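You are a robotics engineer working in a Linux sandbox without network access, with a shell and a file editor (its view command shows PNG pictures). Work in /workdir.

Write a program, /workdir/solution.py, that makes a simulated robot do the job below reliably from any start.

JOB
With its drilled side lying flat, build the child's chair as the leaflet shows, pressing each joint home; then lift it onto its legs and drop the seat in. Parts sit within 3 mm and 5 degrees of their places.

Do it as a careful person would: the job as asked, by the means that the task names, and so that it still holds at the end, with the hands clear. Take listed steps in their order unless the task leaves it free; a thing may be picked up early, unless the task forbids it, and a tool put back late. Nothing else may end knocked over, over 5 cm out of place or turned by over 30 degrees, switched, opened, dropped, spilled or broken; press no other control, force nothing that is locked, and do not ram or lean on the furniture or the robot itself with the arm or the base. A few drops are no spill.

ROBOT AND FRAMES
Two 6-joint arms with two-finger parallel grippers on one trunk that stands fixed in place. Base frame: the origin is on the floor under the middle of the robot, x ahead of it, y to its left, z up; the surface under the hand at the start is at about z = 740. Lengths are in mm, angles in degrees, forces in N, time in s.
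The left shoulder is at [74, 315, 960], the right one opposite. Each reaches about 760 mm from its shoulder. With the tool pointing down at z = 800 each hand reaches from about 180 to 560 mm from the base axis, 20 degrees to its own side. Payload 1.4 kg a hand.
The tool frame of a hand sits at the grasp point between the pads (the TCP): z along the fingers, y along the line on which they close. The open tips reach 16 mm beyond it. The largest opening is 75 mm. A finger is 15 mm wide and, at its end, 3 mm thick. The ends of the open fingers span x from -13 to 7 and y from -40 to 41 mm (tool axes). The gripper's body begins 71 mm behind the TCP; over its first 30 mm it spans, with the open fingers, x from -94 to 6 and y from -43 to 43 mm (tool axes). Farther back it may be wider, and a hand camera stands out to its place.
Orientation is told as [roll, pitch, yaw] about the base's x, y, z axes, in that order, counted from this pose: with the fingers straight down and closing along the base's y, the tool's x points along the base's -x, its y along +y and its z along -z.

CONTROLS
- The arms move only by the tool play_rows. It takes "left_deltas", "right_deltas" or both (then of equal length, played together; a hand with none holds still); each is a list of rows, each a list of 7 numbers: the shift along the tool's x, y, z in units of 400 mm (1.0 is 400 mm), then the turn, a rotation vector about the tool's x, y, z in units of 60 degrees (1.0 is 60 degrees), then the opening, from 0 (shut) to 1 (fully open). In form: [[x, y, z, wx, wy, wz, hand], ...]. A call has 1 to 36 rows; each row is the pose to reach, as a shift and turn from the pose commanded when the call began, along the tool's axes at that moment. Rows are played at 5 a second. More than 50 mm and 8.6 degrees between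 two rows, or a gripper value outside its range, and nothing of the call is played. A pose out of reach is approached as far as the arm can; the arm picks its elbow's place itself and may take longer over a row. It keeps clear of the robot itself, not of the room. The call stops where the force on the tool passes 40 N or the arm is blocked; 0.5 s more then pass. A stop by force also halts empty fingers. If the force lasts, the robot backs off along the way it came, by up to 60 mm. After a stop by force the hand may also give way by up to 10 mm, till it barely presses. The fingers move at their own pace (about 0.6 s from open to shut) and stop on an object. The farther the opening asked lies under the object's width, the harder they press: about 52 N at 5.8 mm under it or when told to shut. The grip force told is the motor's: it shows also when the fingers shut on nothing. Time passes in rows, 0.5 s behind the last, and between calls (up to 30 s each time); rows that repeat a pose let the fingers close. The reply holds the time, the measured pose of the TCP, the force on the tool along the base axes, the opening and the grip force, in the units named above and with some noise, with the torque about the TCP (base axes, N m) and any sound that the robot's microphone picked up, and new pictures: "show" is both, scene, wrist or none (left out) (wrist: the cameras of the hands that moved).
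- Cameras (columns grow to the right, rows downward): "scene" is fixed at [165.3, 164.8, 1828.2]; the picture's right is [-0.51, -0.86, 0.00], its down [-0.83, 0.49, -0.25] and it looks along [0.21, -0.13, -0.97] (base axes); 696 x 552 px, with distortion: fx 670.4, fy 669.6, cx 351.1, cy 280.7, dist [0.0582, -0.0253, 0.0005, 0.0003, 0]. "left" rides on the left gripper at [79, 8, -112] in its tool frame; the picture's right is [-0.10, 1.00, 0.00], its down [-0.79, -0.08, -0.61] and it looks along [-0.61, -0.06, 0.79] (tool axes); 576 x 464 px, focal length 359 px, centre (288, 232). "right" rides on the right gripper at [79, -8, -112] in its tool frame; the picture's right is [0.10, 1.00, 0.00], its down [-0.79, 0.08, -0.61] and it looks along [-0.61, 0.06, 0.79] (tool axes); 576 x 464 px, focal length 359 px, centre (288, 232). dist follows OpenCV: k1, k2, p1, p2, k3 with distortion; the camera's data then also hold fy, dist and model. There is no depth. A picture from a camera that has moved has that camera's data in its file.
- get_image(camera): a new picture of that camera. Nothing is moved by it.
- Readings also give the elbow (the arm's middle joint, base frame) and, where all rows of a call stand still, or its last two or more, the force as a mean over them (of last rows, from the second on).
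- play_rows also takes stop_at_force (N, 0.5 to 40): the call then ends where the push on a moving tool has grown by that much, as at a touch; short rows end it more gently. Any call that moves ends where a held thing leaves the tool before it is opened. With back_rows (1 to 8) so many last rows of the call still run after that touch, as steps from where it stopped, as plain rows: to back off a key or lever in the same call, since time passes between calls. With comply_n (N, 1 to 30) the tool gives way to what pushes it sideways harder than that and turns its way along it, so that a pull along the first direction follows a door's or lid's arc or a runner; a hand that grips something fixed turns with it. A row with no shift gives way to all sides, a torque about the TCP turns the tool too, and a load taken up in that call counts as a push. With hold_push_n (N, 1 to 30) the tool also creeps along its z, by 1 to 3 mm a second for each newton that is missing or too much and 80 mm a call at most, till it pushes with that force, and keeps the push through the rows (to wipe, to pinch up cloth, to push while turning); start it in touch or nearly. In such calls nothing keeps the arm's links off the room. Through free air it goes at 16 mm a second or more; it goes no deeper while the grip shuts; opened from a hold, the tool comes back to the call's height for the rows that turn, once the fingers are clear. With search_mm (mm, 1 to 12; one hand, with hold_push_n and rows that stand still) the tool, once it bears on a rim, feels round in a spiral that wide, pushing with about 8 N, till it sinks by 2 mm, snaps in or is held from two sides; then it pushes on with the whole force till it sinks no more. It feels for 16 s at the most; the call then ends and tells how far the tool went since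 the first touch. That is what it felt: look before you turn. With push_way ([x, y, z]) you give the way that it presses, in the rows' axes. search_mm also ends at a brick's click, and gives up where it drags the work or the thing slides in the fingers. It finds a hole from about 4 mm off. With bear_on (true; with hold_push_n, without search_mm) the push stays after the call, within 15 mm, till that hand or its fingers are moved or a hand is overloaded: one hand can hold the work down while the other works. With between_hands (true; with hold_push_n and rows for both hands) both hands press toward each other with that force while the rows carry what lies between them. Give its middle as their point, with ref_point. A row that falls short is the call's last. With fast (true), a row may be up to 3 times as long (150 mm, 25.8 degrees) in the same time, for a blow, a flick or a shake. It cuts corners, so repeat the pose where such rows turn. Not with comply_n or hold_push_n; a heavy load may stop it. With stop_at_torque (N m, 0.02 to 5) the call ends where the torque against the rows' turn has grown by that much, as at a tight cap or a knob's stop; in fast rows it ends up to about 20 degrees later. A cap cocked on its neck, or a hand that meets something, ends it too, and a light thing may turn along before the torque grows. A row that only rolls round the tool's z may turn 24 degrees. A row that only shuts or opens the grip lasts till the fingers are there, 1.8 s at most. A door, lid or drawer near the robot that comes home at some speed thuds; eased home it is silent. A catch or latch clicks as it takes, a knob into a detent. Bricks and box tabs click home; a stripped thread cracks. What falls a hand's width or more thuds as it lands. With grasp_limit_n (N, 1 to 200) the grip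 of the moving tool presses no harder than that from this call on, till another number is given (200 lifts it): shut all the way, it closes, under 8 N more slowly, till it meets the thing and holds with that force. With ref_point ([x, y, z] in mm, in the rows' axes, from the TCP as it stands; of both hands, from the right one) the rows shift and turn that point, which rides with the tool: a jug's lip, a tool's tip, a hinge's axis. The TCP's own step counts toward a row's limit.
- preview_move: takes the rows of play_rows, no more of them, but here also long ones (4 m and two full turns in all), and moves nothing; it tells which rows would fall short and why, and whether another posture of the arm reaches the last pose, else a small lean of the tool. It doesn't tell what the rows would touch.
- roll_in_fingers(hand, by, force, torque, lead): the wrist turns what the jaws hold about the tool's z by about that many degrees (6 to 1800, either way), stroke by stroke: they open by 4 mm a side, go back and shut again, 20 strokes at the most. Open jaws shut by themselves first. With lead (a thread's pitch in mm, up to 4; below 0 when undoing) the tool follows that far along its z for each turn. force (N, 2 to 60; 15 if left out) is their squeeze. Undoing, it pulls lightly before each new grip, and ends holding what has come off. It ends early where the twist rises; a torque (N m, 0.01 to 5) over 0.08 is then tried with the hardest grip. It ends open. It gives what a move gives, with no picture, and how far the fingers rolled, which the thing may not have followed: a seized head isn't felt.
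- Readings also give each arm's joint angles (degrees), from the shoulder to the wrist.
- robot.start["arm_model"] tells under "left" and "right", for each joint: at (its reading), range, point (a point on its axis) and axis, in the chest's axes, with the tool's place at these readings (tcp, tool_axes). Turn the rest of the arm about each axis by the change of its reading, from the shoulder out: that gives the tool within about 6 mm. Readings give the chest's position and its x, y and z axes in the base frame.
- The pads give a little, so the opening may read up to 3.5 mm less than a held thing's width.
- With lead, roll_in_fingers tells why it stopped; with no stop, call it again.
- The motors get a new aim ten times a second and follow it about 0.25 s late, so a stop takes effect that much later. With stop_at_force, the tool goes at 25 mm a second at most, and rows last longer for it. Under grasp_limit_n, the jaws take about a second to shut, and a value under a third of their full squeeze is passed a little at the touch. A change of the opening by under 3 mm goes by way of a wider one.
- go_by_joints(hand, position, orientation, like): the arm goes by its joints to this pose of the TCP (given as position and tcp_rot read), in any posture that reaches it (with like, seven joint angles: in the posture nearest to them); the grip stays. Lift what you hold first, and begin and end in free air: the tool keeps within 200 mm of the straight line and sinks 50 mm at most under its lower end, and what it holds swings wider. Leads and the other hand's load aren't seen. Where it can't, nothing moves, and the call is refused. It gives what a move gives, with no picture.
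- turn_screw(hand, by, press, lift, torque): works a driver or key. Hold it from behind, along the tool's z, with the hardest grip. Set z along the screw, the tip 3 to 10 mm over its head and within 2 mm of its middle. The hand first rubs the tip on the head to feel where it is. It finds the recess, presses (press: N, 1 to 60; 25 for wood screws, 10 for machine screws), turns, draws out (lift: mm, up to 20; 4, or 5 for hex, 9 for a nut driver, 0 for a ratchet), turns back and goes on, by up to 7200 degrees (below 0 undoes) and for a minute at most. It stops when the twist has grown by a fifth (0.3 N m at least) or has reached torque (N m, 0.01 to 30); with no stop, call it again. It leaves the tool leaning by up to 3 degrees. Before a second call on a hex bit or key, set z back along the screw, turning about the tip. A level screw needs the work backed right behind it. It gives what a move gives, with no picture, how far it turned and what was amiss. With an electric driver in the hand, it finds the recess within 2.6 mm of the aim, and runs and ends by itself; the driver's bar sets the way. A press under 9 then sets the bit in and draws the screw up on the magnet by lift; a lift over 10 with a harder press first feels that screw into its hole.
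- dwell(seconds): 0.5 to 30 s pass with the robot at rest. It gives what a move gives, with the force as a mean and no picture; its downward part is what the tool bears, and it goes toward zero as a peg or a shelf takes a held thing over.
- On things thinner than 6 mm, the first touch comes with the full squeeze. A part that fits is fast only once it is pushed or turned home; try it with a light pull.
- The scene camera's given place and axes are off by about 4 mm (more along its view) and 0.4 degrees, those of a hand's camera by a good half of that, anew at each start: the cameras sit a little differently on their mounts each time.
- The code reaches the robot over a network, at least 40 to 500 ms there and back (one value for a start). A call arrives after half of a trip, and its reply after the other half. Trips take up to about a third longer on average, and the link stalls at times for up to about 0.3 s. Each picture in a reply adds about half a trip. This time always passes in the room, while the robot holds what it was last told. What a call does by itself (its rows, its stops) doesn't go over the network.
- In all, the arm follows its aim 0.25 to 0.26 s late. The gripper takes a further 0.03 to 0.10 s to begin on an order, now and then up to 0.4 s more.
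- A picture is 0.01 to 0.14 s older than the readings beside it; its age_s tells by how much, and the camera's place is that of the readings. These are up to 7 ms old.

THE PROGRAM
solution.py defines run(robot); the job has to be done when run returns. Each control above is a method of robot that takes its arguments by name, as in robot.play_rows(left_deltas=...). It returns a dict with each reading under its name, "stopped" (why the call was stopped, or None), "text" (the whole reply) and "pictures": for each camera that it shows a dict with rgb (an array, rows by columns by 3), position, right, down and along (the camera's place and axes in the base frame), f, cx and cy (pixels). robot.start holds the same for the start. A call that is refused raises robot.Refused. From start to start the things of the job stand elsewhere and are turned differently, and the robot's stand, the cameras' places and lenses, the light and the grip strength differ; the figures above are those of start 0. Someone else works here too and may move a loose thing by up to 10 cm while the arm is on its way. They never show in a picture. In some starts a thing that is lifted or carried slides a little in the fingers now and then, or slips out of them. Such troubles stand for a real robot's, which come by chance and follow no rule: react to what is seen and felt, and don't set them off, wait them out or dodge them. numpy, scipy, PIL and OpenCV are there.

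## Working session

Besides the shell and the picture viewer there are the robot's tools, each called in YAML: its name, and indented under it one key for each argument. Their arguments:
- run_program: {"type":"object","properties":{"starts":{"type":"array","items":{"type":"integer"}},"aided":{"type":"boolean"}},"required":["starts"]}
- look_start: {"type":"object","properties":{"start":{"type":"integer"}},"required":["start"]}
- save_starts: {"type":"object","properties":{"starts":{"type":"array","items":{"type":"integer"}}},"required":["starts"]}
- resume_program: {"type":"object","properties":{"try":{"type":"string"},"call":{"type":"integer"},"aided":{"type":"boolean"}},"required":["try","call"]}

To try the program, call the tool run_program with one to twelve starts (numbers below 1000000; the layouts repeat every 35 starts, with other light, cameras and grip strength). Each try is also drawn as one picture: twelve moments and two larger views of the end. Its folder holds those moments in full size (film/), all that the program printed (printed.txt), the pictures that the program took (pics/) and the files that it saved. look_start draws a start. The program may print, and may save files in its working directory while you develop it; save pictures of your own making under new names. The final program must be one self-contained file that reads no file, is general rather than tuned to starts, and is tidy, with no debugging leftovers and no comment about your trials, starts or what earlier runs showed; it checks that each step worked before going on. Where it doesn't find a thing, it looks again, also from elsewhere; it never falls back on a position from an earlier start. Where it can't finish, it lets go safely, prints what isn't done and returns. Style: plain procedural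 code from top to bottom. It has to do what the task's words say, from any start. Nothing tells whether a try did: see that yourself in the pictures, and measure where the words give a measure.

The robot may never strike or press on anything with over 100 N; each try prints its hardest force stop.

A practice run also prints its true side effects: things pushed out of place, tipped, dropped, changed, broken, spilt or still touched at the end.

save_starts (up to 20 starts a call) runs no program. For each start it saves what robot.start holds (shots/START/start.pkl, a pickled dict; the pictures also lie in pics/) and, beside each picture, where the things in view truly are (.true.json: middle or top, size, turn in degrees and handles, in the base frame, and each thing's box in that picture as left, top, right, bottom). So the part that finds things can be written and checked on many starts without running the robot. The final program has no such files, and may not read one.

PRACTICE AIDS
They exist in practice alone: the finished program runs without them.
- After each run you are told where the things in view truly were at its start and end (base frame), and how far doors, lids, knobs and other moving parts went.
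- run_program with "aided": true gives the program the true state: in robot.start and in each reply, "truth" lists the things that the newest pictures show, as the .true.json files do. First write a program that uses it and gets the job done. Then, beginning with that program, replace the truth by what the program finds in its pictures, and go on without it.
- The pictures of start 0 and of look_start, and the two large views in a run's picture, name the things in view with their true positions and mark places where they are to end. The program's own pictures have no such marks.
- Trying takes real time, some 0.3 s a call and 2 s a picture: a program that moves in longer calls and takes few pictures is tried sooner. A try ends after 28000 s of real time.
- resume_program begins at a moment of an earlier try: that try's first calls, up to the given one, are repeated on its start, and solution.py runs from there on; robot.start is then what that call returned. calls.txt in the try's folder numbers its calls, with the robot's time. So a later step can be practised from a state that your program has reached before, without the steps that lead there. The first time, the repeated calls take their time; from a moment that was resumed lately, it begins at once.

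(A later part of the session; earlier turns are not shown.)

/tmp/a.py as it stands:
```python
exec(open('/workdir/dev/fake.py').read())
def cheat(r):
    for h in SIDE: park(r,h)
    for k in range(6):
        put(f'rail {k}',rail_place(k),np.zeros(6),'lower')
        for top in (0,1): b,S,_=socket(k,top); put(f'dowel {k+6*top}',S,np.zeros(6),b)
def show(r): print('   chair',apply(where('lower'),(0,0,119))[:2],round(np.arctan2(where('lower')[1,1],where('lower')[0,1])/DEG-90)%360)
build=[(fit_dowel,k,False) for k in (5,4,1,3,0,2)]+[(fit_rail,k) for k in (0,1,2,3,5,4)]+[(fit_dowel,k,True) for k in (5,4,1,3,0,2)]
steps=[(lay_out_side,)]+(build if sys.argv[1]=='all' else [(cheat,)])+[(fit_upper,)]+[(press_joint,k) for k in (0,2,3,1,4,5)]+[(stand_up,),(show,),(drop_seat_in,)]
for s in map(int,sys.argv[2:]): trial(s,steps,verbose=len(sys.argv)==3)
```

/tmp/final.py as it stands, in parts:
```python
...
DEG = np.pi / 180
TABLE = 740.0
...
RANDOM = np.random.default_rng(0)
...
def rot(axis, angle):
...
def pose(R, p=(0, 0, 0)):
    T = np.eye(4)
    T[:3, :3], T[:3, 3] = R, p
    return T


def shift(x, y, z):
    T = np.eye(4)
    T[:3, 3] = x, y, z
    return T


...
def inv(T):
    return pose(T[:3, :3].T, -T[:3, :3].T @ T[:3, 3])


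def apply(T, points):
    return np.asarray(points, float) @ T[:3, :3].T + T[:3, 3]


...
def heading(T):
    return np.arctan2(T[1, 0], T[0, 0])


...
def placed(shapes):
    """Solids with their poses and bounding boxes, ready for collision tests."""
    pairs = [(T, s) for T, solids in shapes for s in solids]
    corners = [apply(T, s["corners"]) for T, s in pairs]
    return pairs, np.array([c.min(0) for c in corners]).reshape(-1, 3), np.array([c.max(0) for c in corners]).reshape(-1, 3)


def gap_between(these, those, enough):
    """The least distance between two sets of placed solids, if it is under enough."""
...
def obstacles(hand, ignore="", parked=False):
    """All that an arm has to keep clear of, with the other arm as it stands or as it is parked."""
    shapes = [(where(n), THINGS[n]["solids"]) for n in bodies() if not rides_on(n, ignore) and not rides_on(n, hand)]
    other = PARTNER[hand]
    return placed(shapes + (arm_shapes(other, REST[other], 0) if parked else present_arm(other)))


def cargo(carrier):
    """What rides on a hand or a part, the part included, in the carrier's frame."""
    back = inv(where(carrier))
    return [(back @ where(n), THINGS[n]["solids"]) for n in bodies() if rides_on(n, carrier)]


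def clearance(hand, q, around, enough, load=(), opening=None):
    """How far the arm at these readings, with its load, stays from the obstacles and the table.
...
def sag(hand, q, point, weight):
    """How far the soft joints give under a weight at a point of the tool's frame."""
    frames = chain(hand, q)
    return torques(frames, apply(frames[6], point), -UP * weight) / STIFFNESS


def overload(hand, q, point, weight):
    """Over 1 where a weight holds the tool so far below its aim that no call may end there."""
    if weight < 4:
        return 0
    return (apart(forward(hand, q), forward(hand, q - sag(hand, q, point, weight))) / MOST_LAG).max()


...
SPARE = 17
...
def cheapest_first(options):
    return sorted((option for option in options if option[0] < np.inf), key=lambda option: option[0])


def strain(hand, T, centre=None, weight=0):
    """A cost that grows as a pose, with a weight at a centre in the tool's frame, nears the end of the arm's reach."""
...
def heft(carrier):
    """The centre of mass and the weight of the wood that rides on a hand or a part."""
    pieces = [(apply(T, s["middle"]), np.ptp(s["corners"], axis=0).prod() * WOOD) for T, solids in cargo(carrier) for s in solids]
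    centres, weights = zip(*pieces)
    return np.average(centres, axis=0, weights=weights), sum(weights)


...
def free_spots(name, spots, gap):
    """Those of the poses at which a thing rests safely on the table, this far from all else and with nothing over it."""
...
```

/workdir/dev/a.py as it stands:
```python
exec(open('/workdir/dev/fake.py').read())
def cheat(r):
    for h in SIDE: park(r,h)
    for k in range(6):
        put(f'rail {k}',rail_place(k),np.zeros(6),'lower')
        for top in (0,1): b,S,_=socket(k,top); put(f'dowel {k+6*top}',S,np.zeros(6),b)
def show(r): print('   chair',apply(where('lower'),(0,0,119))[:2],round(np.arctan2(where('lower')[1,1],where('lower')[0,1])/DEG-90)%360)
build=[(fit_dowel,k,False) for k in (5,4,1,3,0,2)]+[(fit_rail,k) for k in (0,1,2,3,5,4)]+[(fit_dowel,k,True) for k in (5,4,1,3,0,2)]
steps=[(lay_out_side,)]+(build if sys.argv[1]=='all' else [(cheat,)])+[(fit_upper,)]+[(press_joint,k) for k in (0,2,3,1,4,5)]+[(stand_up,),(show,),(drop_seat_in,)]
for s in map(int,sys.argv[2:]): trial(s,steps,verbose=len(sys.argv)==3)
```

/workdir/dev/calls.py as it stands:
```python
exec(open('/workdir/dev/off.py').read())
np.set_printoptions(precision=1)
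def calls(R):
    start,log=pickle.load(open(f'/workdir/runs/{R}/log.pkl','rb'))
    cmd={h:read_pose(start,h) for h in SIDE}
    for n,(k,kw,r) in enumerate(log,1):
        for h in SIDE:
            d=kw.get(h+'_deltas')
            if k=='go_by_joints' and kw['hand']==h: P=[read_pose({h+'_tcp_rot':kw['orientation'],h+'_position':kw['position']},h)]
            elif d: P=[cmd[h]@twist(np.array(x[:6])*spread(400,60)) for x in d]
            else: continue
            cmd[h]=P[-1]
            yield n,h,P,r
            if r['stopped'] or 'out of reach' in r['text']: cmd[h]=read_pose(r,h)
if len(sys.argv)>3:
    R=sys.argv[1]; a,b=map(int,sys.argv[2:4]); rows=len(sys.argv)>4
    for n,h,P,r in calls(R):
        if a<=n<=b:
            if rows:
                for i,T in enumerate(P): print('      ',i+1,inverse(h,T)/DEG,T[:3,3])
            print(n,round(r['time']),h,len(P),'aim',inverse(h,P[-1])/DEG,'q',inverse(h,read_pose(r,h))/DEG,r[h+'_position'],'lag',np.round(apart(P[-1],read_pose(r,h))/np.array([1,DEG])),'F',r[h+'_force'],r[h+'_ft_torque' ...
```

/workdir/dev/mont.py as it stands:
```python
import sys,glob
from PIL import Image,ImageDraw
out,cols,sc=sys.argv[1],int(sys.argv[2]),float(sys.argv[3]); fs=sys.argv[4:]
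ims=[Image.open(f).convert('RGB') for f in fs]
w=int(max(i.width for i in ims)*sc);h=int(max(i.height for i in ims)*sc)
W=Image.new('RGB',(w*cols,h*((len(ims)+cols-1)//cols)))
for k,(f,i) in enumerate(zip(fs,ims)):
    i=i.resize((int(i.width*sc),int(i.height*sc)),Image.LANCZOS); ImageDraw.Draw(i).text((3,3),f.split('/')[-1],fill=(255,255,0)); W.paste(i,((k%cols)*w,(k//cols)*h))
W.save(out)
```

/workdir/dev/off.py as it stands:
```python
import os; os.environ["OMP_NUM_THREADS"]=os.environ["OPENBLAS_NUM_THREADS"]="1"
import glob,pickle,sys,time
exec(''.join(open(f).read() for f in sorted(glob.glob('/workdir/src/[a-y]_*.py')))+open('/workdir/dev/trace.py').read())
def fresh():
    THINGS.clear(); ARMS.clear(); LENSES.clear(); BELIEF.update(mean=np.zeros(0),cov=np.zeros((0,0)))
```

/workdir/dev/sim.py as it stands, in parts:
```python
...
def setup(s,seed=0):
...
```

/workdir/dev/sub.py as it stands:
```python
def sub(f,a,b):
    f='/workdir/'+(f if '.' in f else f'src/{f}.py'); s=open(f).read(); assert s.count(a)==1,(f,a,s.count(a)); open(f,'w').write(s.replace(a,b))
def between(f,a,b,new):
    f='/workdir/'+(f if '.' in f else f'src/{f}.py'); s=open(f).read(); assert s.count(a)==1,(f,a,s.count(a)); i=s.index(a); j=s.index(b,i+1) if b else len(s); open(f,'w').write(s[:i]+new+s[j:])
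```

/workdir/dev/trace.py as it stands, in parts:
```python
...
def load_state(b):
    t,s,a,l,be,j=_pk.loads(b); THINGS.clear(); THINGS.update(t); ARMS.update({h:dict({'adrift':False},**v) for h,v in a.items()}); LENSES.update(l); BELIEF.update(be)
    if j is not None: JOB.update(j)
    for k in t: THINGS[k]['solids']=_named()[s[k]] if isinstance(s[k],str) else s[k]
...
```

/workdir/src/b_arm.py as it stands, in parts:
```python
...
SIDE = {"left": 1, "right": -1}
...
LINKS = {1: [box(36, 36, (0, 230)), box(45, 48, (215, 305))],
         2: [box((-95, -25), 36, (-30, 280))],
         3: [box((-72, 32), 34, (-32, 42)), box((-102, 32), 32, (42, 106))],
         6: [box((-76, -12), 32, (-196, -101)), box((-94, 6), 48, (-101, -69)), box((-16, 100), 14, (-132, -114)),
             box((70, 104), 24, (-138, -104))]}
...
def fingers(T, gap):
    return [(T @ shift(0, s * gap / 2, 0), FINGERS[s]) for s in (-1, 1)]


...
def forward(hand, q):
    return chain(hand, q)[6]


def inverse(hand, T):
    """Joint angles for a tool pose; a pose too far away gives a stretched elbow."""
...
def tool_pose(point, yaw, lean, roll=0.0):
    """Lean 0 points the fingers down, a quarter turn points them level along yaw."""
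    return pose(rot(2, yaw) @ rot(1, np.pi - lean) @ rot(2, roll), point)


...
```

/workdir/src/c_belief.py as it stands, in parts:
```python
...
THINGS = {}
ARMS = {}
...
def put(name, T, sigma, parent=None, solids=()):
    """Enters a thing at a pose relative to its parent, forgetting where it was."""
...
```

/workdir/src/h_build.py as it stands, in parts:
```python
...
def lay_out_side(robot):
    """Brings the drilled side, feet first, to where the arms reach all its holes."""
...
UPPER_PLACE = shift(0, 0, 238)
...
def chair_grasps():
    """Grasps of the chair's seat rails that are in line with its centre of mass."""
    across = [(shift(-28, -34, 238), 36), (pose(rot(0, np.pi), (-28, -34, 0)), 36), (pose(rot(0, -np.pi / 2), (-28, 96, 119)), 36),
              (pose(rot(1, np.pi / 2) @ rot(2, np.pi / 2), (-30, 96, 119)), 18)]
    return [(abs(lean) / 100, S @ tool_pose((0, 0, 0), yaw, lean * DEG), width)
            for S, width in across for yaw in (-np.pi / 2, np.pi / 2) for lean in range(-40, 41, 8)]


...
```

```bash
cd /workdir && cat > /tmp/d3.py <<'F'
import sys; sys.argv=sys.argv[:1]
exec(open('/workdir/dev/calls.py').read())
np.set_printoptions(precision=2)
R='024_start50'
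load_state(open(f'/workdir/runs/{R}/state0493.pkl','rb').read())
h='right'; G=THINGS['lower']['T']; c,w=ARMS[h]['burden']; around=obstacles(h); load=cargo(h)
for n,h,P,r in calls(R):
    if n in(488,489):
        for i,T in enumerate(P):
            if i%3!=2: continue
            a=inverse(h,T); q=a.copy()
            for _ in range(20): q=a+sag(h,q,c,w)
            Tq=forward(h,q); M=np.cross(Tq[:3,:3]@c,[0,0,-w])/1000; L=Tq@G
            print(n,i+1,(a/DEG).round(),Tq[:3,3].round(),'torque in chair axes',L[:3,:3].T@M,'clear',round(clearance(h,q,around,80,load),1))
        print(r['text'][-400:].replace('\n',' | '))
F
python3 /tmp/d3.py; tail -20 runs/024_start50/printed.txt
```

```text
488 3 [ -8.  38.  89.  53. -64.  98.] [ 506. -200.  924.] torque in chair axes [1.18 0.21 0.14] clear 25.3
488 6 [ -8.  34.  88.  51. -61. 100.] [ 513. -202.  948.] torque in chair axes [1.18 0.21 0.06] clear 37.1
488 9 [ -8.  30.  88.  49. -58. 101.] [ 520. -205.  970.] torque in chair axes [ 1.17  0.21 -0.01] clear 42.0
488 12 [ -8.  26.  87.  46. -55. 101.] [ 527. -208.  994.] torque in chair axes [ 1.15  0.2  -0.07] clear 53.2
488 15 [ -7.  23.  86.  44. -51. 102.] [ 531. -211. 1019.] torque in chair axes [ 1.12  0.2  -0.13] clear 53.9
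488 18 [ -7.  19.  85.  42. -48. 103.] [ 535. -215. 1044.] torque in chair axes [ 1.08  0.19 -0.17] clear 54.3
488 21 [ -7.  16.  85.  39. -45. 103.] [ 537. -218. 1071.] torque in chair axes [ 1.03  0.18 -0.21] clear 54.3
488 24 [ -7.  15.  84.  39. -44. 103.] [ 537. -220. 1079.] torque in chair axes [ 1.01  0.17 -0.23] clear 55.2
488 27 [ -8.  14.  84.  40. -42.  97.] [ 530. -226. 1082.] torque in chair axes [ 0.96  0.16 -0.3 ] clear 61.5
488 30 [ -8.  12.  84.  42. -40.  90.] [ 523. -234. 1084.] torque in chair axes [ 0.89  0.15 -0.39] clear 67.1
488 33 [ -9.  11.  84.  44. -37.  84.] [ 515. -242. 1086.] torque in chair axes [ 0.82  0.14 -0.48] clear 73.1
488 36 [-10.  10.  83.  45. -35.  77.] [ 507. -250. 1088.] torque in chair axes [ 0.75  0.12 -0.56] clear 65.9
orce: [-7.4, 3.1, -13.6] | right_ft_torque: [-0.3, -0.26, -0.11] | right_finger_gap: 17.5 | right_grip_force: 51.0 | right_joint angles: [-9.7, 12.8, 0.0, 84.7, 48.6, 60.1, 74.5] | right_elbow: [137.9, -312.9, 1217.2] | right joints allow a turn about the tool's z of: [40.0, -200.0] | chest position: [0.2, -0.0, 959.9] | chest axes: [[1.0, 0.0, -0.0002], [0.0, 1.0, 0.0001], [0.0002, -0.0001, 1.0]] | stops so far: 1
489 3 [-10.   9.  83.  46. -33.  70.] [ 498. -258. 1089.] torque in chair axes [ 0.68  0.11 -0.64] clear 56.9
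489 6 [-11.   7.  83.  48. -31.  64.] [ 489. -266. 1091.] torque in chair axes [ 0.61  0.09 -0.73] clear 58.2
489 9 [-12.   6.  82.  49. -28.  57.] [ 481. -275. 1092.] torque in chair axes [ 0.54  0.08 -0.8 ] clear 61.2
489 12 [-12.   5.  82.  51. -26.  51.] [ 471. -284. 1094.] torque in chair axes [ 0.47  0.07 -0.88] clear 59.7
489 15 [-13.   3.  82.  52. -24.  44.] [ 462. -294. 1096.] torque in chair axes [ 0.4   0.05 -0.94] clear 53.9
489 18 [-14.   2.  81.  53. -22.  37.] [ 452. -303. 1098.] torque in chair axes [ 0.34  0.04 -1.01] clear 47.9
489 21 [-14.   1.  81.  55. -20.  31.] [ 442. -313. 1100.] torque in chair axes [ 0.28  0.03 -1.06] clear 52.1
489 24 [-15.  -0.  81.  56. -17.  24.] [ 431. -323. 1102.] torque in chair axes [ 0.23  0.02 -1.11] clear 48.2
489 27 [-16.  -2.  80.  57. -15.  17.] [ 420. -334. 1104.] torque in chair axes [ 0.18  0.01 -1.15] clear 52.8
489 30 [-16.  -3.  80.  59. -13.  11.] [ 409. -344. 1107.] torque in chair axes [ 0.15  0.   -1.18] clear 56.4
489 33 [-17.  -4.  80.  60. -12.   6.] [ 401. -350. 1109.] torque in chair axes [ 0.13 -0.   -1.19] clear 73.7
489 36 [-13.  -2.  79.  58. -11.   5.] [ 414. -334. 1102.] torque in chair axes [ 0.13 -0.   -1.19] clear 73.6
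_force: [0.1, -1.4, -6.2] | right_ft_torque: [0.75, 0.29, -0.01] | right_finger_gap: 17.5 | right_grip_force: 50.3 | right_joint angles: [-13.5, -0.2, 0.0, 81.3, 64.8, 77.3, 7.2] | right_elbow: [79.0, -304.1, 1224.0] | right joints allow a turn about the tool's z of: [110.0, -120.0] | chest position: [0.2, -0.0, 959.9] | chest axes: [[1.0, 0.0, -0.0001], [0.0, 1.0, 0.0001], [0.0001, -0.0001, 1.0]] | stops so far: 1
Setback: lower does not come down on the table.
Setback: lower does not come down on the table.
Setback: lower is not where it was.
Setback: lower is not where it was.
The chair stands, with its seat in.
```

```bash
cd /workdir && cat /tmp/all.sh; ls dev; cat dev/sim.py dev/fake.py | cut -c1-260
```

```text
#!/bin/bash
# all.sh mode layouts...
m=$1; shift; a=(); b=(); i=0; for s in "$@"; do if ((i%2)); then b+=($s); else a+=($s); fi; i=$((i+1)); done
python3 /tmp/a.py $m ${a[@]} > /tmp/o1.txt 2>&1 & python3 /tmp/a.py $m ${b[@]} > /tmp/o2.txt 2>&1; wait; cat /tmp/o1.txt /tmp/o2.txt | sed -E 's/ j[LR]0\.[0-9]//g'
a.py
all.sh
c1.py
calls.py
dims.py
e1.py
e10.py
e11.py
e12.py
e13.py
e2.py
e3.py
e4.py
e5.py
e6.py
e7.py
e8.py
e9.py
eb.py
f1.py
f2.py
f2b.py
f3.py
f4.py
fake.py
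final.sh
full.py
g1.py
h1.py
k0.py
kin.py
l1.py
l2.py
layouts.py
mk.sh
mont.py
obs0.pkl
obs1.pkl
obs2.pkl
off.py
pic.py
r1.py
r2.py
sim.py
sub.py
sum.sh
t1.py
t2.py
t3.py
t4.py
trace.py
vis0.py
exec(open('/workdir/dev/off.py').read())
sys.path.insert(0,'/workdir/dev'); from layouts import layout
os.makedirs('/tmp/sim',exist_ok=True); os.chdir('/tmp/sim')
START=pickle.load(open('/workdir/shots/0/start.pkl','rb'))
np.set_printoptions(precision=0)
def setup(s,seed=0):
    rng=np.random.default_rng(s*100+seed); fresh(); JOB.clear(); JOB['setbacks']=0; begin_belief(START); L=layout(s)
    g=lambda k:[t for t in sorted(L,key=lambda t:-t['centre'][1]) if k in t['name']]
    P=lambda t:pose(rot(2,(t['yaw']+90)*DEG),t['centre'])
    ox,oy=np.array(g('drop-in')[0]['centre'][:2])-(575,-280); Z=np.zeros(6)
    for h in SIDE:
        a=ARMS[h]; BELIEF['mean'][a['at']][:6]=rng.normal(size=6)*(.7,.7,.7,2,2,2)*DEG; a.update(q=REST[h],aim=REST[h],terms=error_terms(h,REST[h],0))
    put('seat',shift(575+ox,-280+oy,809),Z,solids=SEAT); put('lower',P(g('left side')[0]),Z,solids=FRAME)
    for _ in range(200):
        put('upper',pose(rot(2,0),(378+ox+rng.uniform(-30,30),262+oy+rng.uniform(0,8),749)),Z,solids=FRAME)
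        if gap_between(placed([(where('upper'),FRAME)]),placed([(where('lower'),FRAME)]),10)>=10: break
    put('tray',shift(494+ox,330+oy,740),Z,solids=TRAY)
    for k,(x,y) in enumerate(SOCKETS): put(f'dowel {k}',shift(x,y,25),Z,'tray',DOWEL)
    for k in range(6):
        if k<2: T=P(g('pine')[k]); y=T[1,3]
        else: y-=rng.uniform(42,62); T=pose(rot(2,rng.normal()*3*DEG),(308+ox+rng.uniform(-32,32),y,740+RAIL_WIDTHS[k]/2))
        put(f'rail {k}',T@pose(rot(1,-np.pi/2)),Z,solids=RAILS[RAIL_WIDTHS[k]])
    put('room',np.eye(4),Z,solids=[box((645+ox,1000),(-100+oy,430+oy),(740,1000)),box((850+ox,1000),(-700,700),(740,1000)),box((150+ox,900),(-900,-626+oy),(740,810)),box((150+ox,900),(520+oy,900),(740,810))])
    put('seat stand',where('seat'),Z,solids=SEAT_STAND)
    JOB['edge']=150+ox; JOB['table']=(GRID[...,0]>150+ox)&(GRID[...,1]<520+oy)
    return ox,oy
exec(open('/workdir/dev/sim.py').read())
import collections
ROWS=[0]
def play(robot,aims,show='none',**o):
    for h,rows in aims.items():
        a=ARMS[h]; prev=a['aim']
        for q in rows:
            d,an=apart(forward(h,prev),forward(h,q)); prev=q
            assert d<50 and an<8.6*DEG,('step',d,an/DEG)
        a['aim']=q=rows[-1]
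        for _ in range(6): q=q+a['aim']-aim_at(h,q)
        a.update(q=q,terms=error_terms(h,q,0),gap=a['opening'] or WIDTH[0]); ROWS[0]+=len(rows)+5
    return {'short':False}
WIDTH=[0]; _grasp=grasp
def grasp(robot,plan,*a): WIDTH[0]=plan.get('width'); return _grasp(robot,plan,*a)
_release=release
def release(*a,**k): r=_release(*a,**k); WIDTH[0]=0; return r
def track(view,names=None): return {n:1 for n in THINGS}
def view_in(r,c): return {'camera':c}
def picture(r,c): return {'camera':c}
def doubt(*a): return np.zeros(3)
_press=press
def press(*a): HEARD.append('snap'); return _press(*a)
import types; FAKE=types.SimpleNamespace(Refused=KeyError)
def checkpoint(t=''): pass
PLANS=[]
def note(*a):
    if 'plan' in a[0]: PLANS.append(a)
    if a[0]=='way?': PLANS.append(('','x')+a[2:])
def trial(s,steps,seed=0,verbose=False):
    setup(s,seed); PLANS.clear(); ROWS[0]=0; t=time.time(); res='ok'
    try:
        for f,*a in steps: f(None,*a)
    except Mishap as e: res=f'FAIL {f.__name__} {a} {e}'
    fl=lambda p:next((f'{x:.1f}' for x in p if isinstance(x,float)),'')
    print(s,where('lower')[:2,3],res,f'{time.time()-t:.0f}s sim {ROWS[0]/5:.0f}',' '.join(p[1][0]+''.join(x[0].upper() for x in p if isinstance(x,str) and x in SIDE)+fl(p) for p in PLANS),flush=True)
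    if verbose:
        for p in PLANS: print('  ',*p)
_route=route
def route(hand,goal,*a):
    try: return _route(hand,goal,*a)
    except Mishap:
        pickle.dump((dump_state(),hand,goal),open(f'/tmp/sim/route{int(time.time()*10)%100000}.pkl','wb')); raise
```

```bash
cd /workdir && cat /tmp/a.py; python3 - <<'F'
exec(open('/workdir/dev/sub.py').read())
between('h_build','def chair_grasps():','def plan_chair_move','''def chair_grasps():
    """Grasps of a side frame's own seat rail, from outside or from the seat's side, in line with the centre of mass.
    A rail between the frames is no handle: the chair's weight can turn it on its dowels."""
    ways = [(shift(-28, -34, 238), 36), (pose(rot(0, np.pi), (-28, -34, 0)), 36)]
    ways += [(pose(rot(1, np.pi / 2), (-30, -34, z)), 15) for z in (0.5, 238.5)]
    return [(abs(lean) / 100, S @ tool_pose((0, 0, 0), yaw, lean * DEG), width)
            for S, width in ways for yaw in (-np.pi / 2, np.pi / 2) for lean in range(-56, 57, 8)]


''')
F
sed -n '/def chair_grasps/,/def plan_chair_laying/p' src/h_build.py; cat dev/sub.py; time /tmp/all.sh end 0 15 2>&1 | cut -c1-220
```

```text
exec(open('/workdir/dev/fake.py').read())
def cheat(r):
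    for h in SIDE: park(r,h)
    for k in range(6):
        put(f'rail {k}',rail_place(k),np.zeros(6),'lower')
        for top in (0,1): b,S,_=socket(k,top); put(f'dowel {k+6*top}',S,np.zeros(6),b)
def show(r): print('   chair',apply(where('lower'),(0,0,119))[:2],round(np.arctan2(where('lower')[1,1],where('lower')[0,1])/DEG-90)%360)
build=[(fit_dowel,k,False) for k in (5,4,1,3,0,2)]+[(fit_rail,k) for k in (0,1,2,3,5,4)]+[(fit_dowel,k,True) for k in (5,4,1,3,0,2)]
steps=[(lay_out_side,)]+(build if sys.argv[1]=='all' else [(cheat,)])+[(fit_upper,)]+[(press_joint,k) for k in (0,2,3,1,4,5)]+[(stand_up,),(show,),(drop_seat_in,)]
for s in map(int,sys.argv[2:]): trial(s,steps,verbose=len(sys.argv)==3)
def chair_grasps():
    """Grasps of a side frame's own seat rail, from outside or from the seat's side, in line with the centre of mass.
    A rail between the frames is no handle: the chair's weight can turn it on its dowels."""
    ways = [(shift(-28, -34, 238), 36), (pose(rot(0, np.pi), (-28, -34, 0)), 36)]
    ways += [(pose(rot(1, np.pi / 2), (-30, -34, z)), 15) for z in (0.5, 238.5)]
    return [(abs(lean) / 100, S @ tool_pose((0, 0, 0), yaw, lean * DEG), width)
            for S, width in ways for yaw in (-np.pi / 2, np.pi / 2) for lean in range(-56, 57, 8)]


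def plan_chair_move(ends, sources):
    """The best plan for the chair in which the arm also has a free way."""
    grasps = chair_grasps()
    for _ in range(6):
        plan = choose(SIDE, "lower", grasps, [ends, sources], 30)
        if plan is NO_PLAN or has_way(plan):
            return plan
        grasps = [option for option in grasps if option[1] is not plan["G"]]
    return NO_PLAN


def plan_chair_laying(name, spot):
def sub(f,a,b):
    f='/workdir/'+(f if '.' in f else f'src/{f}.py'); s=open(f).read(); assert s.count(a)==1,(f,a,s.count(a)); open(f,'w').write(s.replace(a,b))
def between(f,a,b,new):
    f='/workdir/'+(f if '.' in f else f'src/{f}.py'); s=open(f).read(); assert s.count(a)==1,(f,a,s.count(a)); i=s.index(a); j=s.index(b,i+1) if b else len(s); open(f,'w').write(s[:i]+new+s[j:])
   chair [450.  40.] 105
0 [419. 155.] ok 131s sim 346 lL1.0 uL1.1 xR2.0 lL0.4 xR2.0 lR2.0 sR1.8
   plan lower left 1.0049255166634454 [-0. -0. -1.] [-28. -23.  11.] [-49.  55.  75.  50.   1.  40.] [-47.  64.  57.  58.   1.  39.]
   plan upper left 1.0796119369077464 [-0. -0. -1.] [-28. -18.  10.] [-40.  22.  75.  62.  24.  45.] [ -2.  29. 124.  25.  31.  87.]
   plan joint left 0.18852786185743012 25.0
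   plan joint left 0.19049050544167154 25.0
   plan joint right 0.20809875794741592 25.0
   plan joint right 0.22139256682542238 25.0
   plan joint right 0.3608652381980153 35.0
   plan joint right 0.5353981633974483 45.0
    x right 1.9808923468837973 [ 0. -1. -1.] [-28. -34. 238.] [  7.  46. 107. -60. -64.  90.] [53. 17. 76. 65. 23. 40.]
   plan lower left 0.38590299286268515 [ 0. -1. -1.] [-28. -34. 238.] [-53.  17.  84.  62. -27. -59.] [-41.  23.  77.  57.  25.  44.]
    x right 1.9506438457361366 [ 0. -1. -1.] [-28. -34. 238.] [  7.  46. 107. -60. -64.  90.] [53. 17. 76. 65. 23. 40.]
   plan lower right 1.9506438457361366 [ 0. -1. -1.] [-28. -34. 238.] [  7.  53. 106. -66. -64.  90.] [53. 16. 86. 56. 23. 40.]
   plan seat right 1.777740887457182 [ 1. -0. -0.] [-103.    0.   -5.] [ 16.  28. 134. -18.  24. -76.] [ 68.  19. 116.   5.  59. -52.] [ 72.  16. 119.  10.  61. -47.]
   chair [540. -40.] 45
15 [624.  44.] ok 126s sim 347 lR1.1 uL1.5 xL2.1 xR5.0 lR0.5 xL2.1 lL2.1 sR1.6
   plan lower right 1.0543937720272563 [ 0.  0. -1.] [-28. -23.  11.] [ 36.  48.  94.  44.   0. -53.] [ 30.  65.  59.  61.   0. -60.]
   plan upper left 1.5117664065006777 [ 0.  0. -1.] [-69.  96.  10.] [-49.  18.  79.  58. -22. -44.] [ -7.  25. 131. -11.  -3.  -5.]
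   plan joint left 0.2578579755026271 25.0
   plan joint left 0.1866297773416829 25.0
   plan joint right 0.22332079140474745 25.0
   plan joint right 0.2163198958921917 25.0
   plan joint right 0.3608652381980153 35.0
   plan joint right 0.5353981633974483 45.0
    x left 2.0806631412765055 [ 0. -1. -1.] [-28. -34. 238.] [-64.  75.  43. -32. -76.  91.] [-48.  18.  72.  62.  23.  43.]
    x right 4.998561651146799 [ 0.  1. -1.] [-28. -34. 238.] [ 61.  54.  95. -54.  73. -89.] [ 15.  15.  86.  69. -46. -67.]
   plan lower right 0.5028543280352237 [ 0.  1. -1.] [-28. -34. 238.] [ 35.   1. 113.  37. -35. -39.] [ 15.  15.  95.  60. -46. -67.]
    x left 2.0806631412765055 [ 0. -1. -1.] [-28. -34. 238.] [-64.  75.  43. -32. -76.  91.] [-48.  18.  72.  62.  23.  43.]
   plan lower left 2.0806631412765055 [ 0. -1. -1.] [-28. -34. 238.] [-64.  80.  41. -36. -76.  91.] [-48.  17.  82.  53.  23.  43.]
   plan seat right 1.63538796798665 [ 1.  1. -0.] [-103.  -70.   -5.] [ -30.   60.  113.  -56.  -63. -102.] [ 61.  36. 117. -43.  71. -71.] [ 65.  37. 114. -37.  75. -67.]
real	2m12.352s
user	3m35.012s
sys	0m0.312s
```

```bash
cd /workdir && cat > /tmp/d4.py <<'F'
exec(open('/workdir/dev/fake.py').read())
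exec(open('/tmp/a.py').read().split('\n',1)[1].split('def show')[0])
np.set_printoptions(precision=1)
setup(0); lay_out_side(None); cheat(None); put('upper',UPPER_PLACE,np.zeros(6),'lower')
c,w=heft('lower'); print(c,w); load=placed(cargo('lower'))
spots=[pose(rot(2, yaw), (x, y, TABLE + 9)) for x, y, yaw in RANDOM.uniform((250, -400, -np.pi), (600, 400, np.pi), (3000, 3))]
spots=list(free_spots('lower',spots,20)); print(len(spots))
for cost,G,width in chair_grasps():
    if width!=15 or G[2,3]<100: continue
    a,b=gap_between(placed([(G, LINKS[6])]), load, 30),gap_between(placed(fingers(G, width + SPARE)), load, 30)
    if a<8 or b<5: continue
    for h in SIDE:
        cs=[(strain(h,T@G)+strain(h,shift(0,0,30)@T@G,apply(inv(G),c),w),T) for T in spots]; cs=cheapest_first(cs)
        c0=cheapest_first((strain(h,T@G),T) for T in spots)
        print(G[:3,2],G[:3,0],round(a),round(b),h,len(c0),len(cs),(round(cs[0][0],2),cs[0][1][:2,3],round(heading(cs[0][1])/DEG),inverse(h,cs[0][1]@G)/DEG) if cs else '', round(min(overload(h,inverse(h,T@G),apply(inv(G),c),w) for _,T in c0),2))
F
python3 /tmp/d4.py
```

```text
[ -9.1 -33.8 119. ] 9.217781856
185
```

```bash
cd /workdir && sed -i 's/    if a<8 or b<5: continue/    if a<8 or b<5: print("no",G[:3,2],G[:3,0],G[:3,1],round(a),round(b)); continue/' /tmp/d4.py && python3 /tmp/d4.py | head -50
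```

```text
[ -9.1 -33.8 119. ] 9.217781856
185
no [-0.6  0.8  0. ] [0.8 0.6 0. ] [ 0.  0. -1.] -15 -6
no [-0.7  0.7  0. ] [0.7 0.7 0. ] [ 0.  0. -1.] -15 -6
no [-0.8  0.6 -0. ] [0.6 0.8 0. ] [ 0.  0. -1.] -2 -6
no [-0.8  0.5 -0. ] [0.5 0.8 0. ] [ 0.  0. -1.] -8 -1
no [-0.9  0.4 -0. ] [0.4 0.9 0. ] [ 0.  0. -1.] -17 -7
no [-1.   0.3 -0. ] [0.3 1.  0. ] [ 0.  0. -1.] -24 -2
no [-1.   0.1 -0. ] [0.1 1.  0. ] [ 0.  0. -1.] -23 6
no [-1. -0. -0.] [-0.  1.  0.] [ 0.  0. -1.] -24 6
no [-1.  -0.1 -0. ] [-0.1  1.   0. ] [ 0.  0. -1.] -11 6
no [-1.  -0.3 -0. ] [-0.3  1.   0. ] [ 0.  0. -1.] -13 3
no [-0.9 -0.4 -0. ] [-0.4  0.9  0. ] [ 0.  0. -1.] -8 6
no [-0.8 -0.5 -0. ] [-0.5  0.8  0. ] [ 0.  0. -1.] 5 8
no [-0.8 -0.6 -0. ] [-0.6  0.8  0. ] [ 0.  0. -1.] -4 8
no [-0.7 -0.7 -0. ] [-0.7  0.7 -0. ] [ 0.  0. -1.] -6 8
no [-0.6 -0.8 -0. ] [-0.8  0.6 -0. ] [ 0.  0. -1.] -6 8
no [-0.6 -0.8  0. ] [ 0.8 -0.6  0. ] [-0.  0.  1.] -18 7
no [-0.7 -0.7  0. ] [ 0.7 -0.7  0. ] [-0.  0.  1.] -9 8
no [-0.8 -0.6 -0. ] [ 0.6 -0.8  0. ] [-0.  0.  1.] -14 8
no [-0.8 -0.5 -0. ] [ 0.5 -0.8  0. ] [-0.  0.  1.] -6 8
no [-0.9 -0.4 -0. ] [ 0.4 -0.9  0. ] [-0.  0.  1.] -5 8
no [-1.  -0.3 -0. ] [ 0.3 -1.   0. ] [-0.  0.  1.] -7 8
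no [-1.  -0.1 -0. ] [ 0.1 -1.   0. ] [-0.  0.  1.] -6 8
no [-1.  0. -0.] [-0. -1.  0.] [-0.  0.  1.] -6 8
no [-1.   0.1 -0. ] [-0.1 -1.   0. ] [-0.  0.  1.] -6 8
no [-1.   0.3 -0. ] [-0.3 -1.   0. ] [-0.  0.  1.] -6 8
no [-0.9  0.4 -0. ] [-0.4 -0.9  0. ] [-0.  0.  1.] -15 8
no [-0.8  0.5 -0. ] [-0.5 -0.8  0. ] [-0.  0.  1.] -24 1
no [-0.8  0.6 -0. ] [-0.6 -0.8  0. ] [-0.  0.  1.] -24 -6
no [-0.7  0.7 -0. ] [-0.7 -0.7 -0. ] [-0.  0.  1.] -24 -6
no [-0.6  0.8 -0. ] [-0.8 -0.6 -0. ] [-0.  0.  1.] -24 -6
```

```bash
cd /workdir && python3 - <<'F'
s=open('/tmp/d4.py').read()
s=s.replace("for cost,G,width in chair_grasps():","for cost,G,width in [(0,pose(rot(1,np.pi/2),(x,y,238.5))@tool_pose((0,0,0),yaw,l*DEG),15) for x,y in ((-28,-34),(-26,-26)) for yaw in (-np.pi/2,np.pi/2) for l in range(-48,49,4)]:").replace('print("no",G[:3,2],G[:3,0],G[:3,1],round(a),round(b)); ','').replace("print(G[:3,2],G[:3,0],round(a)","print(G[:3,3],round(np.arcsin(G[1,2])/DEG),G[:3,0],round(a)")
open('/tmp/d4.py','w').write(s)
F
python3 /tmp/d4.py | head -50
```

```text
[ -9.1 -33.8 119. ] 9.217781856
185
[-26.  -26.  238.5] -32 [-0.5  0.8  0. ] 11 8 left 45 20 (0, array([501.4, 112.7]), 87, array([ -6.4,  37.1, 113.1, -60.3,  54.7, -90. ])) 0.44
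[-26.  -26.  238.5] -32 [-0.5  0.8  0. ] 11 8 right 19 12 (0, array([369.8, 124.3]), 157, array([ 69.2,  47. ,  94. , -51. ,  60.5, -90. ])) 0.45
[-26.  -26.  238.5] -36 [-0.6  0.8  0. ] 9 8 left 47 19 (0, array([501.4, 112.7]), 87, array([ -7.1,  35.5, 116.3, -61.8,  50.1, -90. ])) 0.41
[-26.  -26.  238.5] -36 [-0.6  0.8  0. ] 9 8 right 22 16 (0, array([369.8, 124.3]), 157, array([ 68.8,  45. ,  97.9, -52.9,  56.1, -90. ])) 0.31
```

```bash
cd /workdir && grep -h -E "seat down \[|seat left|seat pushed" runs/024_start{43,48,50,52}/notes.txt | cut -c1-110; grep -v -E " ease |cand" runs/024_start43/notes.txt | grep -B7 -A3 SETBACK | cut -c1-190
```

```text
[2038s c567] seat down [-3.01  0.52  5.24  0.43 -0.1   0.1 ] |seat T[480, -37, 933] y-104 t0 d[-4.5 -0.8 11.5]
[2045s c571] seat left [-4.76 -1.48  0.28  0.06  0.13 -0.14] |seat T[477, -38, 928] y-104 t0 d[-4.4 -0.4 11.5]
[2054s c575] seat pushed True [-0.05 -1.46  0.23  0.07 -0.3   0.  ] |seat T[481, -39, 928] y-104 t0 d[-3.6 -0.
[1767s c504] seat down [-2.34 -0.31  7.64  0.71 -0.18  0.06] |seat T[479, 278, 934] y-105 t1 d[-4.6  3.9 12.8]
[1774s c508] seat left [-3.99 -1.29 -0.15 -0.12  0.12 -0.03] |seat T[477, 278, 928] y-105 t0 d[-4.5  3.4 11. ]
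[1785s c512] seat pushed True [-0.21 -0.95 -0.03 -0.01 -0.12  0.05] |seat T[481, 277, 928] y-105 t0 d[-5.   3.
[2114s c563] seat down [-3.98  0.26  6.35  0.1  -0.18 -0.08] |seat T[588, -1, 933] y-90 t0 d[ 6.   1.1 12.5]
[2121s c567] seat left [-7.25 -1.45  0.14  0.16  0.05  0.23] |seat T[584, -2, 928] y-90 t0 d[ 7.2  0.6 11.3] |
[2130s c571] seat pushed True [-0.55 -0.8   0.66  0.1   0.15 -0.01] |seat T[592, -1, 928] y-90 t0 d[ 6.7  0.3 
[1473s c485] seat down [-3.78  0.39  7.29  0.71 -0.11  0.07] |seat T[590, 278, 935] y-105 t1 d[ 2.3  3.5 11.4]
[1481s c489] seat left [-3.59 -1.17  0.2  -0.04  0.12 -0.02] |seat T[588, 277, 928] y-105 t0 d[ 2.7  3.2 11.3]
[1489s c493] seat pushed True [-1.3  -0.97  0.28 -0.33  0.06  0.23] |seat T[591, 276, 928] y-104 t0 d[ 1.8  3.
[846s c238]   view 128 right 4 
[846s c238] doubt [1.14 0.15 0.21]
[851s c240] grasped rail 4 17.4 |-
[854s c241]   view 129 right 4 rail 4:0.99
[854s c241] lifted |- [ 374.3  -499.31  810.78] [ 0.3  0.1 -3.2] (array([-0.42, -0.16, -0.36]), np.float64(1.026432))
[866s c243]   view 130 right 7 rail 4:0.69
[874s c244]   view 131 left 8 seat:0.15 lower:0.06 rail 4:0.93 rail 0:0.52 rail 3:0.56 dowel 1:0.33
[874s c244] SETBACK fit_rail (4,) lower is not where it was
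[874s c244] CHECKPOINT setback
[895s c248]   view 132 right 4 rail 4:0.90
[895s c248] hover [-41.26  -0.09  -0.65  -0.37   0.45   1.14] |-
--
[1198s c336] entered [2.1  0.75 0.37] |dowel 7 T[313, -219, 972] y-157 t1 d[-2.6 -1.8  0.6]
[1201s c337] press 8 [ 1.48 -3.15  9.07] [ 307.26 -213.85  992.24]
[1208s c340]   view 174 left 5 
[1208s c340] placed 1.0 |dowel 7 T[312, -219, 971] y-157 t0 d[-3.3 -1.4  0.9] |lower T[439, -139, 749] y-98 t0 d[-3.3 -1.3  0.2]
[1208s c340] plan dowel 7 right 1.44 [ 0.57  0.   -0.82] [-4.59  0.   24.55] [ 22. -24. 123.  47.   8.   8.] [ 7. 17. 85. 43.  1. -4.]
[1218s c342]   view 175 right 14 tray:0.68 rail 5:0.52 dowel 7:0.61
[1223s c343]   view 176 right 13 rail 5:0.33 dowel 7:0.32
[1223s c343] SETBACK fit_dowel (4, True) dowel 7 is not where it was
[1223s c343] CHECKPOINT setback
[1223s c343] REVIEW ['lower']
[1228s c345]   view 177 scene 15 
--
[1489s c425]   view 217 left 10 dowel 10:0.65
[1489s c425] placed 0.65 |dowel 10 T[425, -42, 971] y-96 t0 d[-4.3 -0.9  1.1] |lower T[440, -141, 749] y-97 t0 d[-3.6 -1.   0.2]
[1489s c425] CHECKPOINT fit_dowel
[1489s c425] STEP fit_dowel (2, True)
[1489s c425] plan dowel 11 left 0.78 [ 0.42  0.   -0.91] [-3.38  0.   25.25] [-7. 48. 80. 20.  4.  7.] [-52.  18.  80.  51.   2.   1.]
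[1496s c426]   view 218 left 3 upper:0.05 tray:0.35
[1500s c427]   view 219 left 3 tray:0.13
[1500s c427] SETBACK fit_dowel (2, True) dowel 11 is not where it was
[1500s c427] CHECKPOINT setback
[1500s c427] REVIEW ['upper', 'tray']
[1506s c429]   view 220 scene 13 
```

```bash
cd /workdir && R=runs/024_start43; python3 dev/mont.py v/m.png 3 0.75 $R/v131_left.jpg $R/v175_right.jpg $R/v176_right.jpg $R/v218_left.jpg $R/v219_left.jpg $R/v220_scene.jpg; python3 - <<'F'
import pickle,glob
for f in sorted(glob.glob('/workdir/runs/024_start43/state*.pkl'))[::3]:
    t,s,a,l,be,j=pickle.load(open(f,'rb'))
    print(f[-8:],{k:v['mat'].round(2).tolist() for k,v in l.items() if 0},*[v['mat'].round(2) for v in l.values()])
F
```

```text
0008.pkl {} [ 4.6  -0.13  0.12] [ 4.82 -0.1   0.14] [ 4.86 -0.14  0.11]
0053.pkl {} [ 4.6  -0.13  0.12] [ 4.52 -0.09  0.15] [ 4.79 -0.14  0.12]
0094.pkl {} [ 4.6  -0.13  0.12] [ 4.7  -0.09  0.14] [ 4.79 -0.14  0.12]
0181.pkl {} [ 4.6  -0.13  0.12] [ 4.74 -0.09  0.14] [ 4.91 -0.14  0.12]
0244.pkl {} [ 4.6  -0.13  0.12] [ 4.79 -0.1   0.14] [ 4.87 -0.14  0.11]
0343.pkl {} [ 4.61 -0.13  0.12] [ 4.89 -0.1   0.14] [ 4.81 -0.15  0.12]
0425.pkl {} [ 4.62 -0.13  0.12] [ 4.61 -0.1   0.15] [ 4.75 -0.14  0.12]
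0467.pkl {} [ 4.62 -0.13  0.12] [ 4.73 -0.1   0.14] [ 4.79 -0.14  0.12]
0516.pkl {} [ 4.62 -0.13  0.12] [ 4.72 -0.1   0.15] [ 4.74 -0.15  0.12]
0567.pkl {} [ 4.62 -0.13  0.12] [ 4.81 -0.1   0.14] [ 4.77 -0.14  0.12]
```

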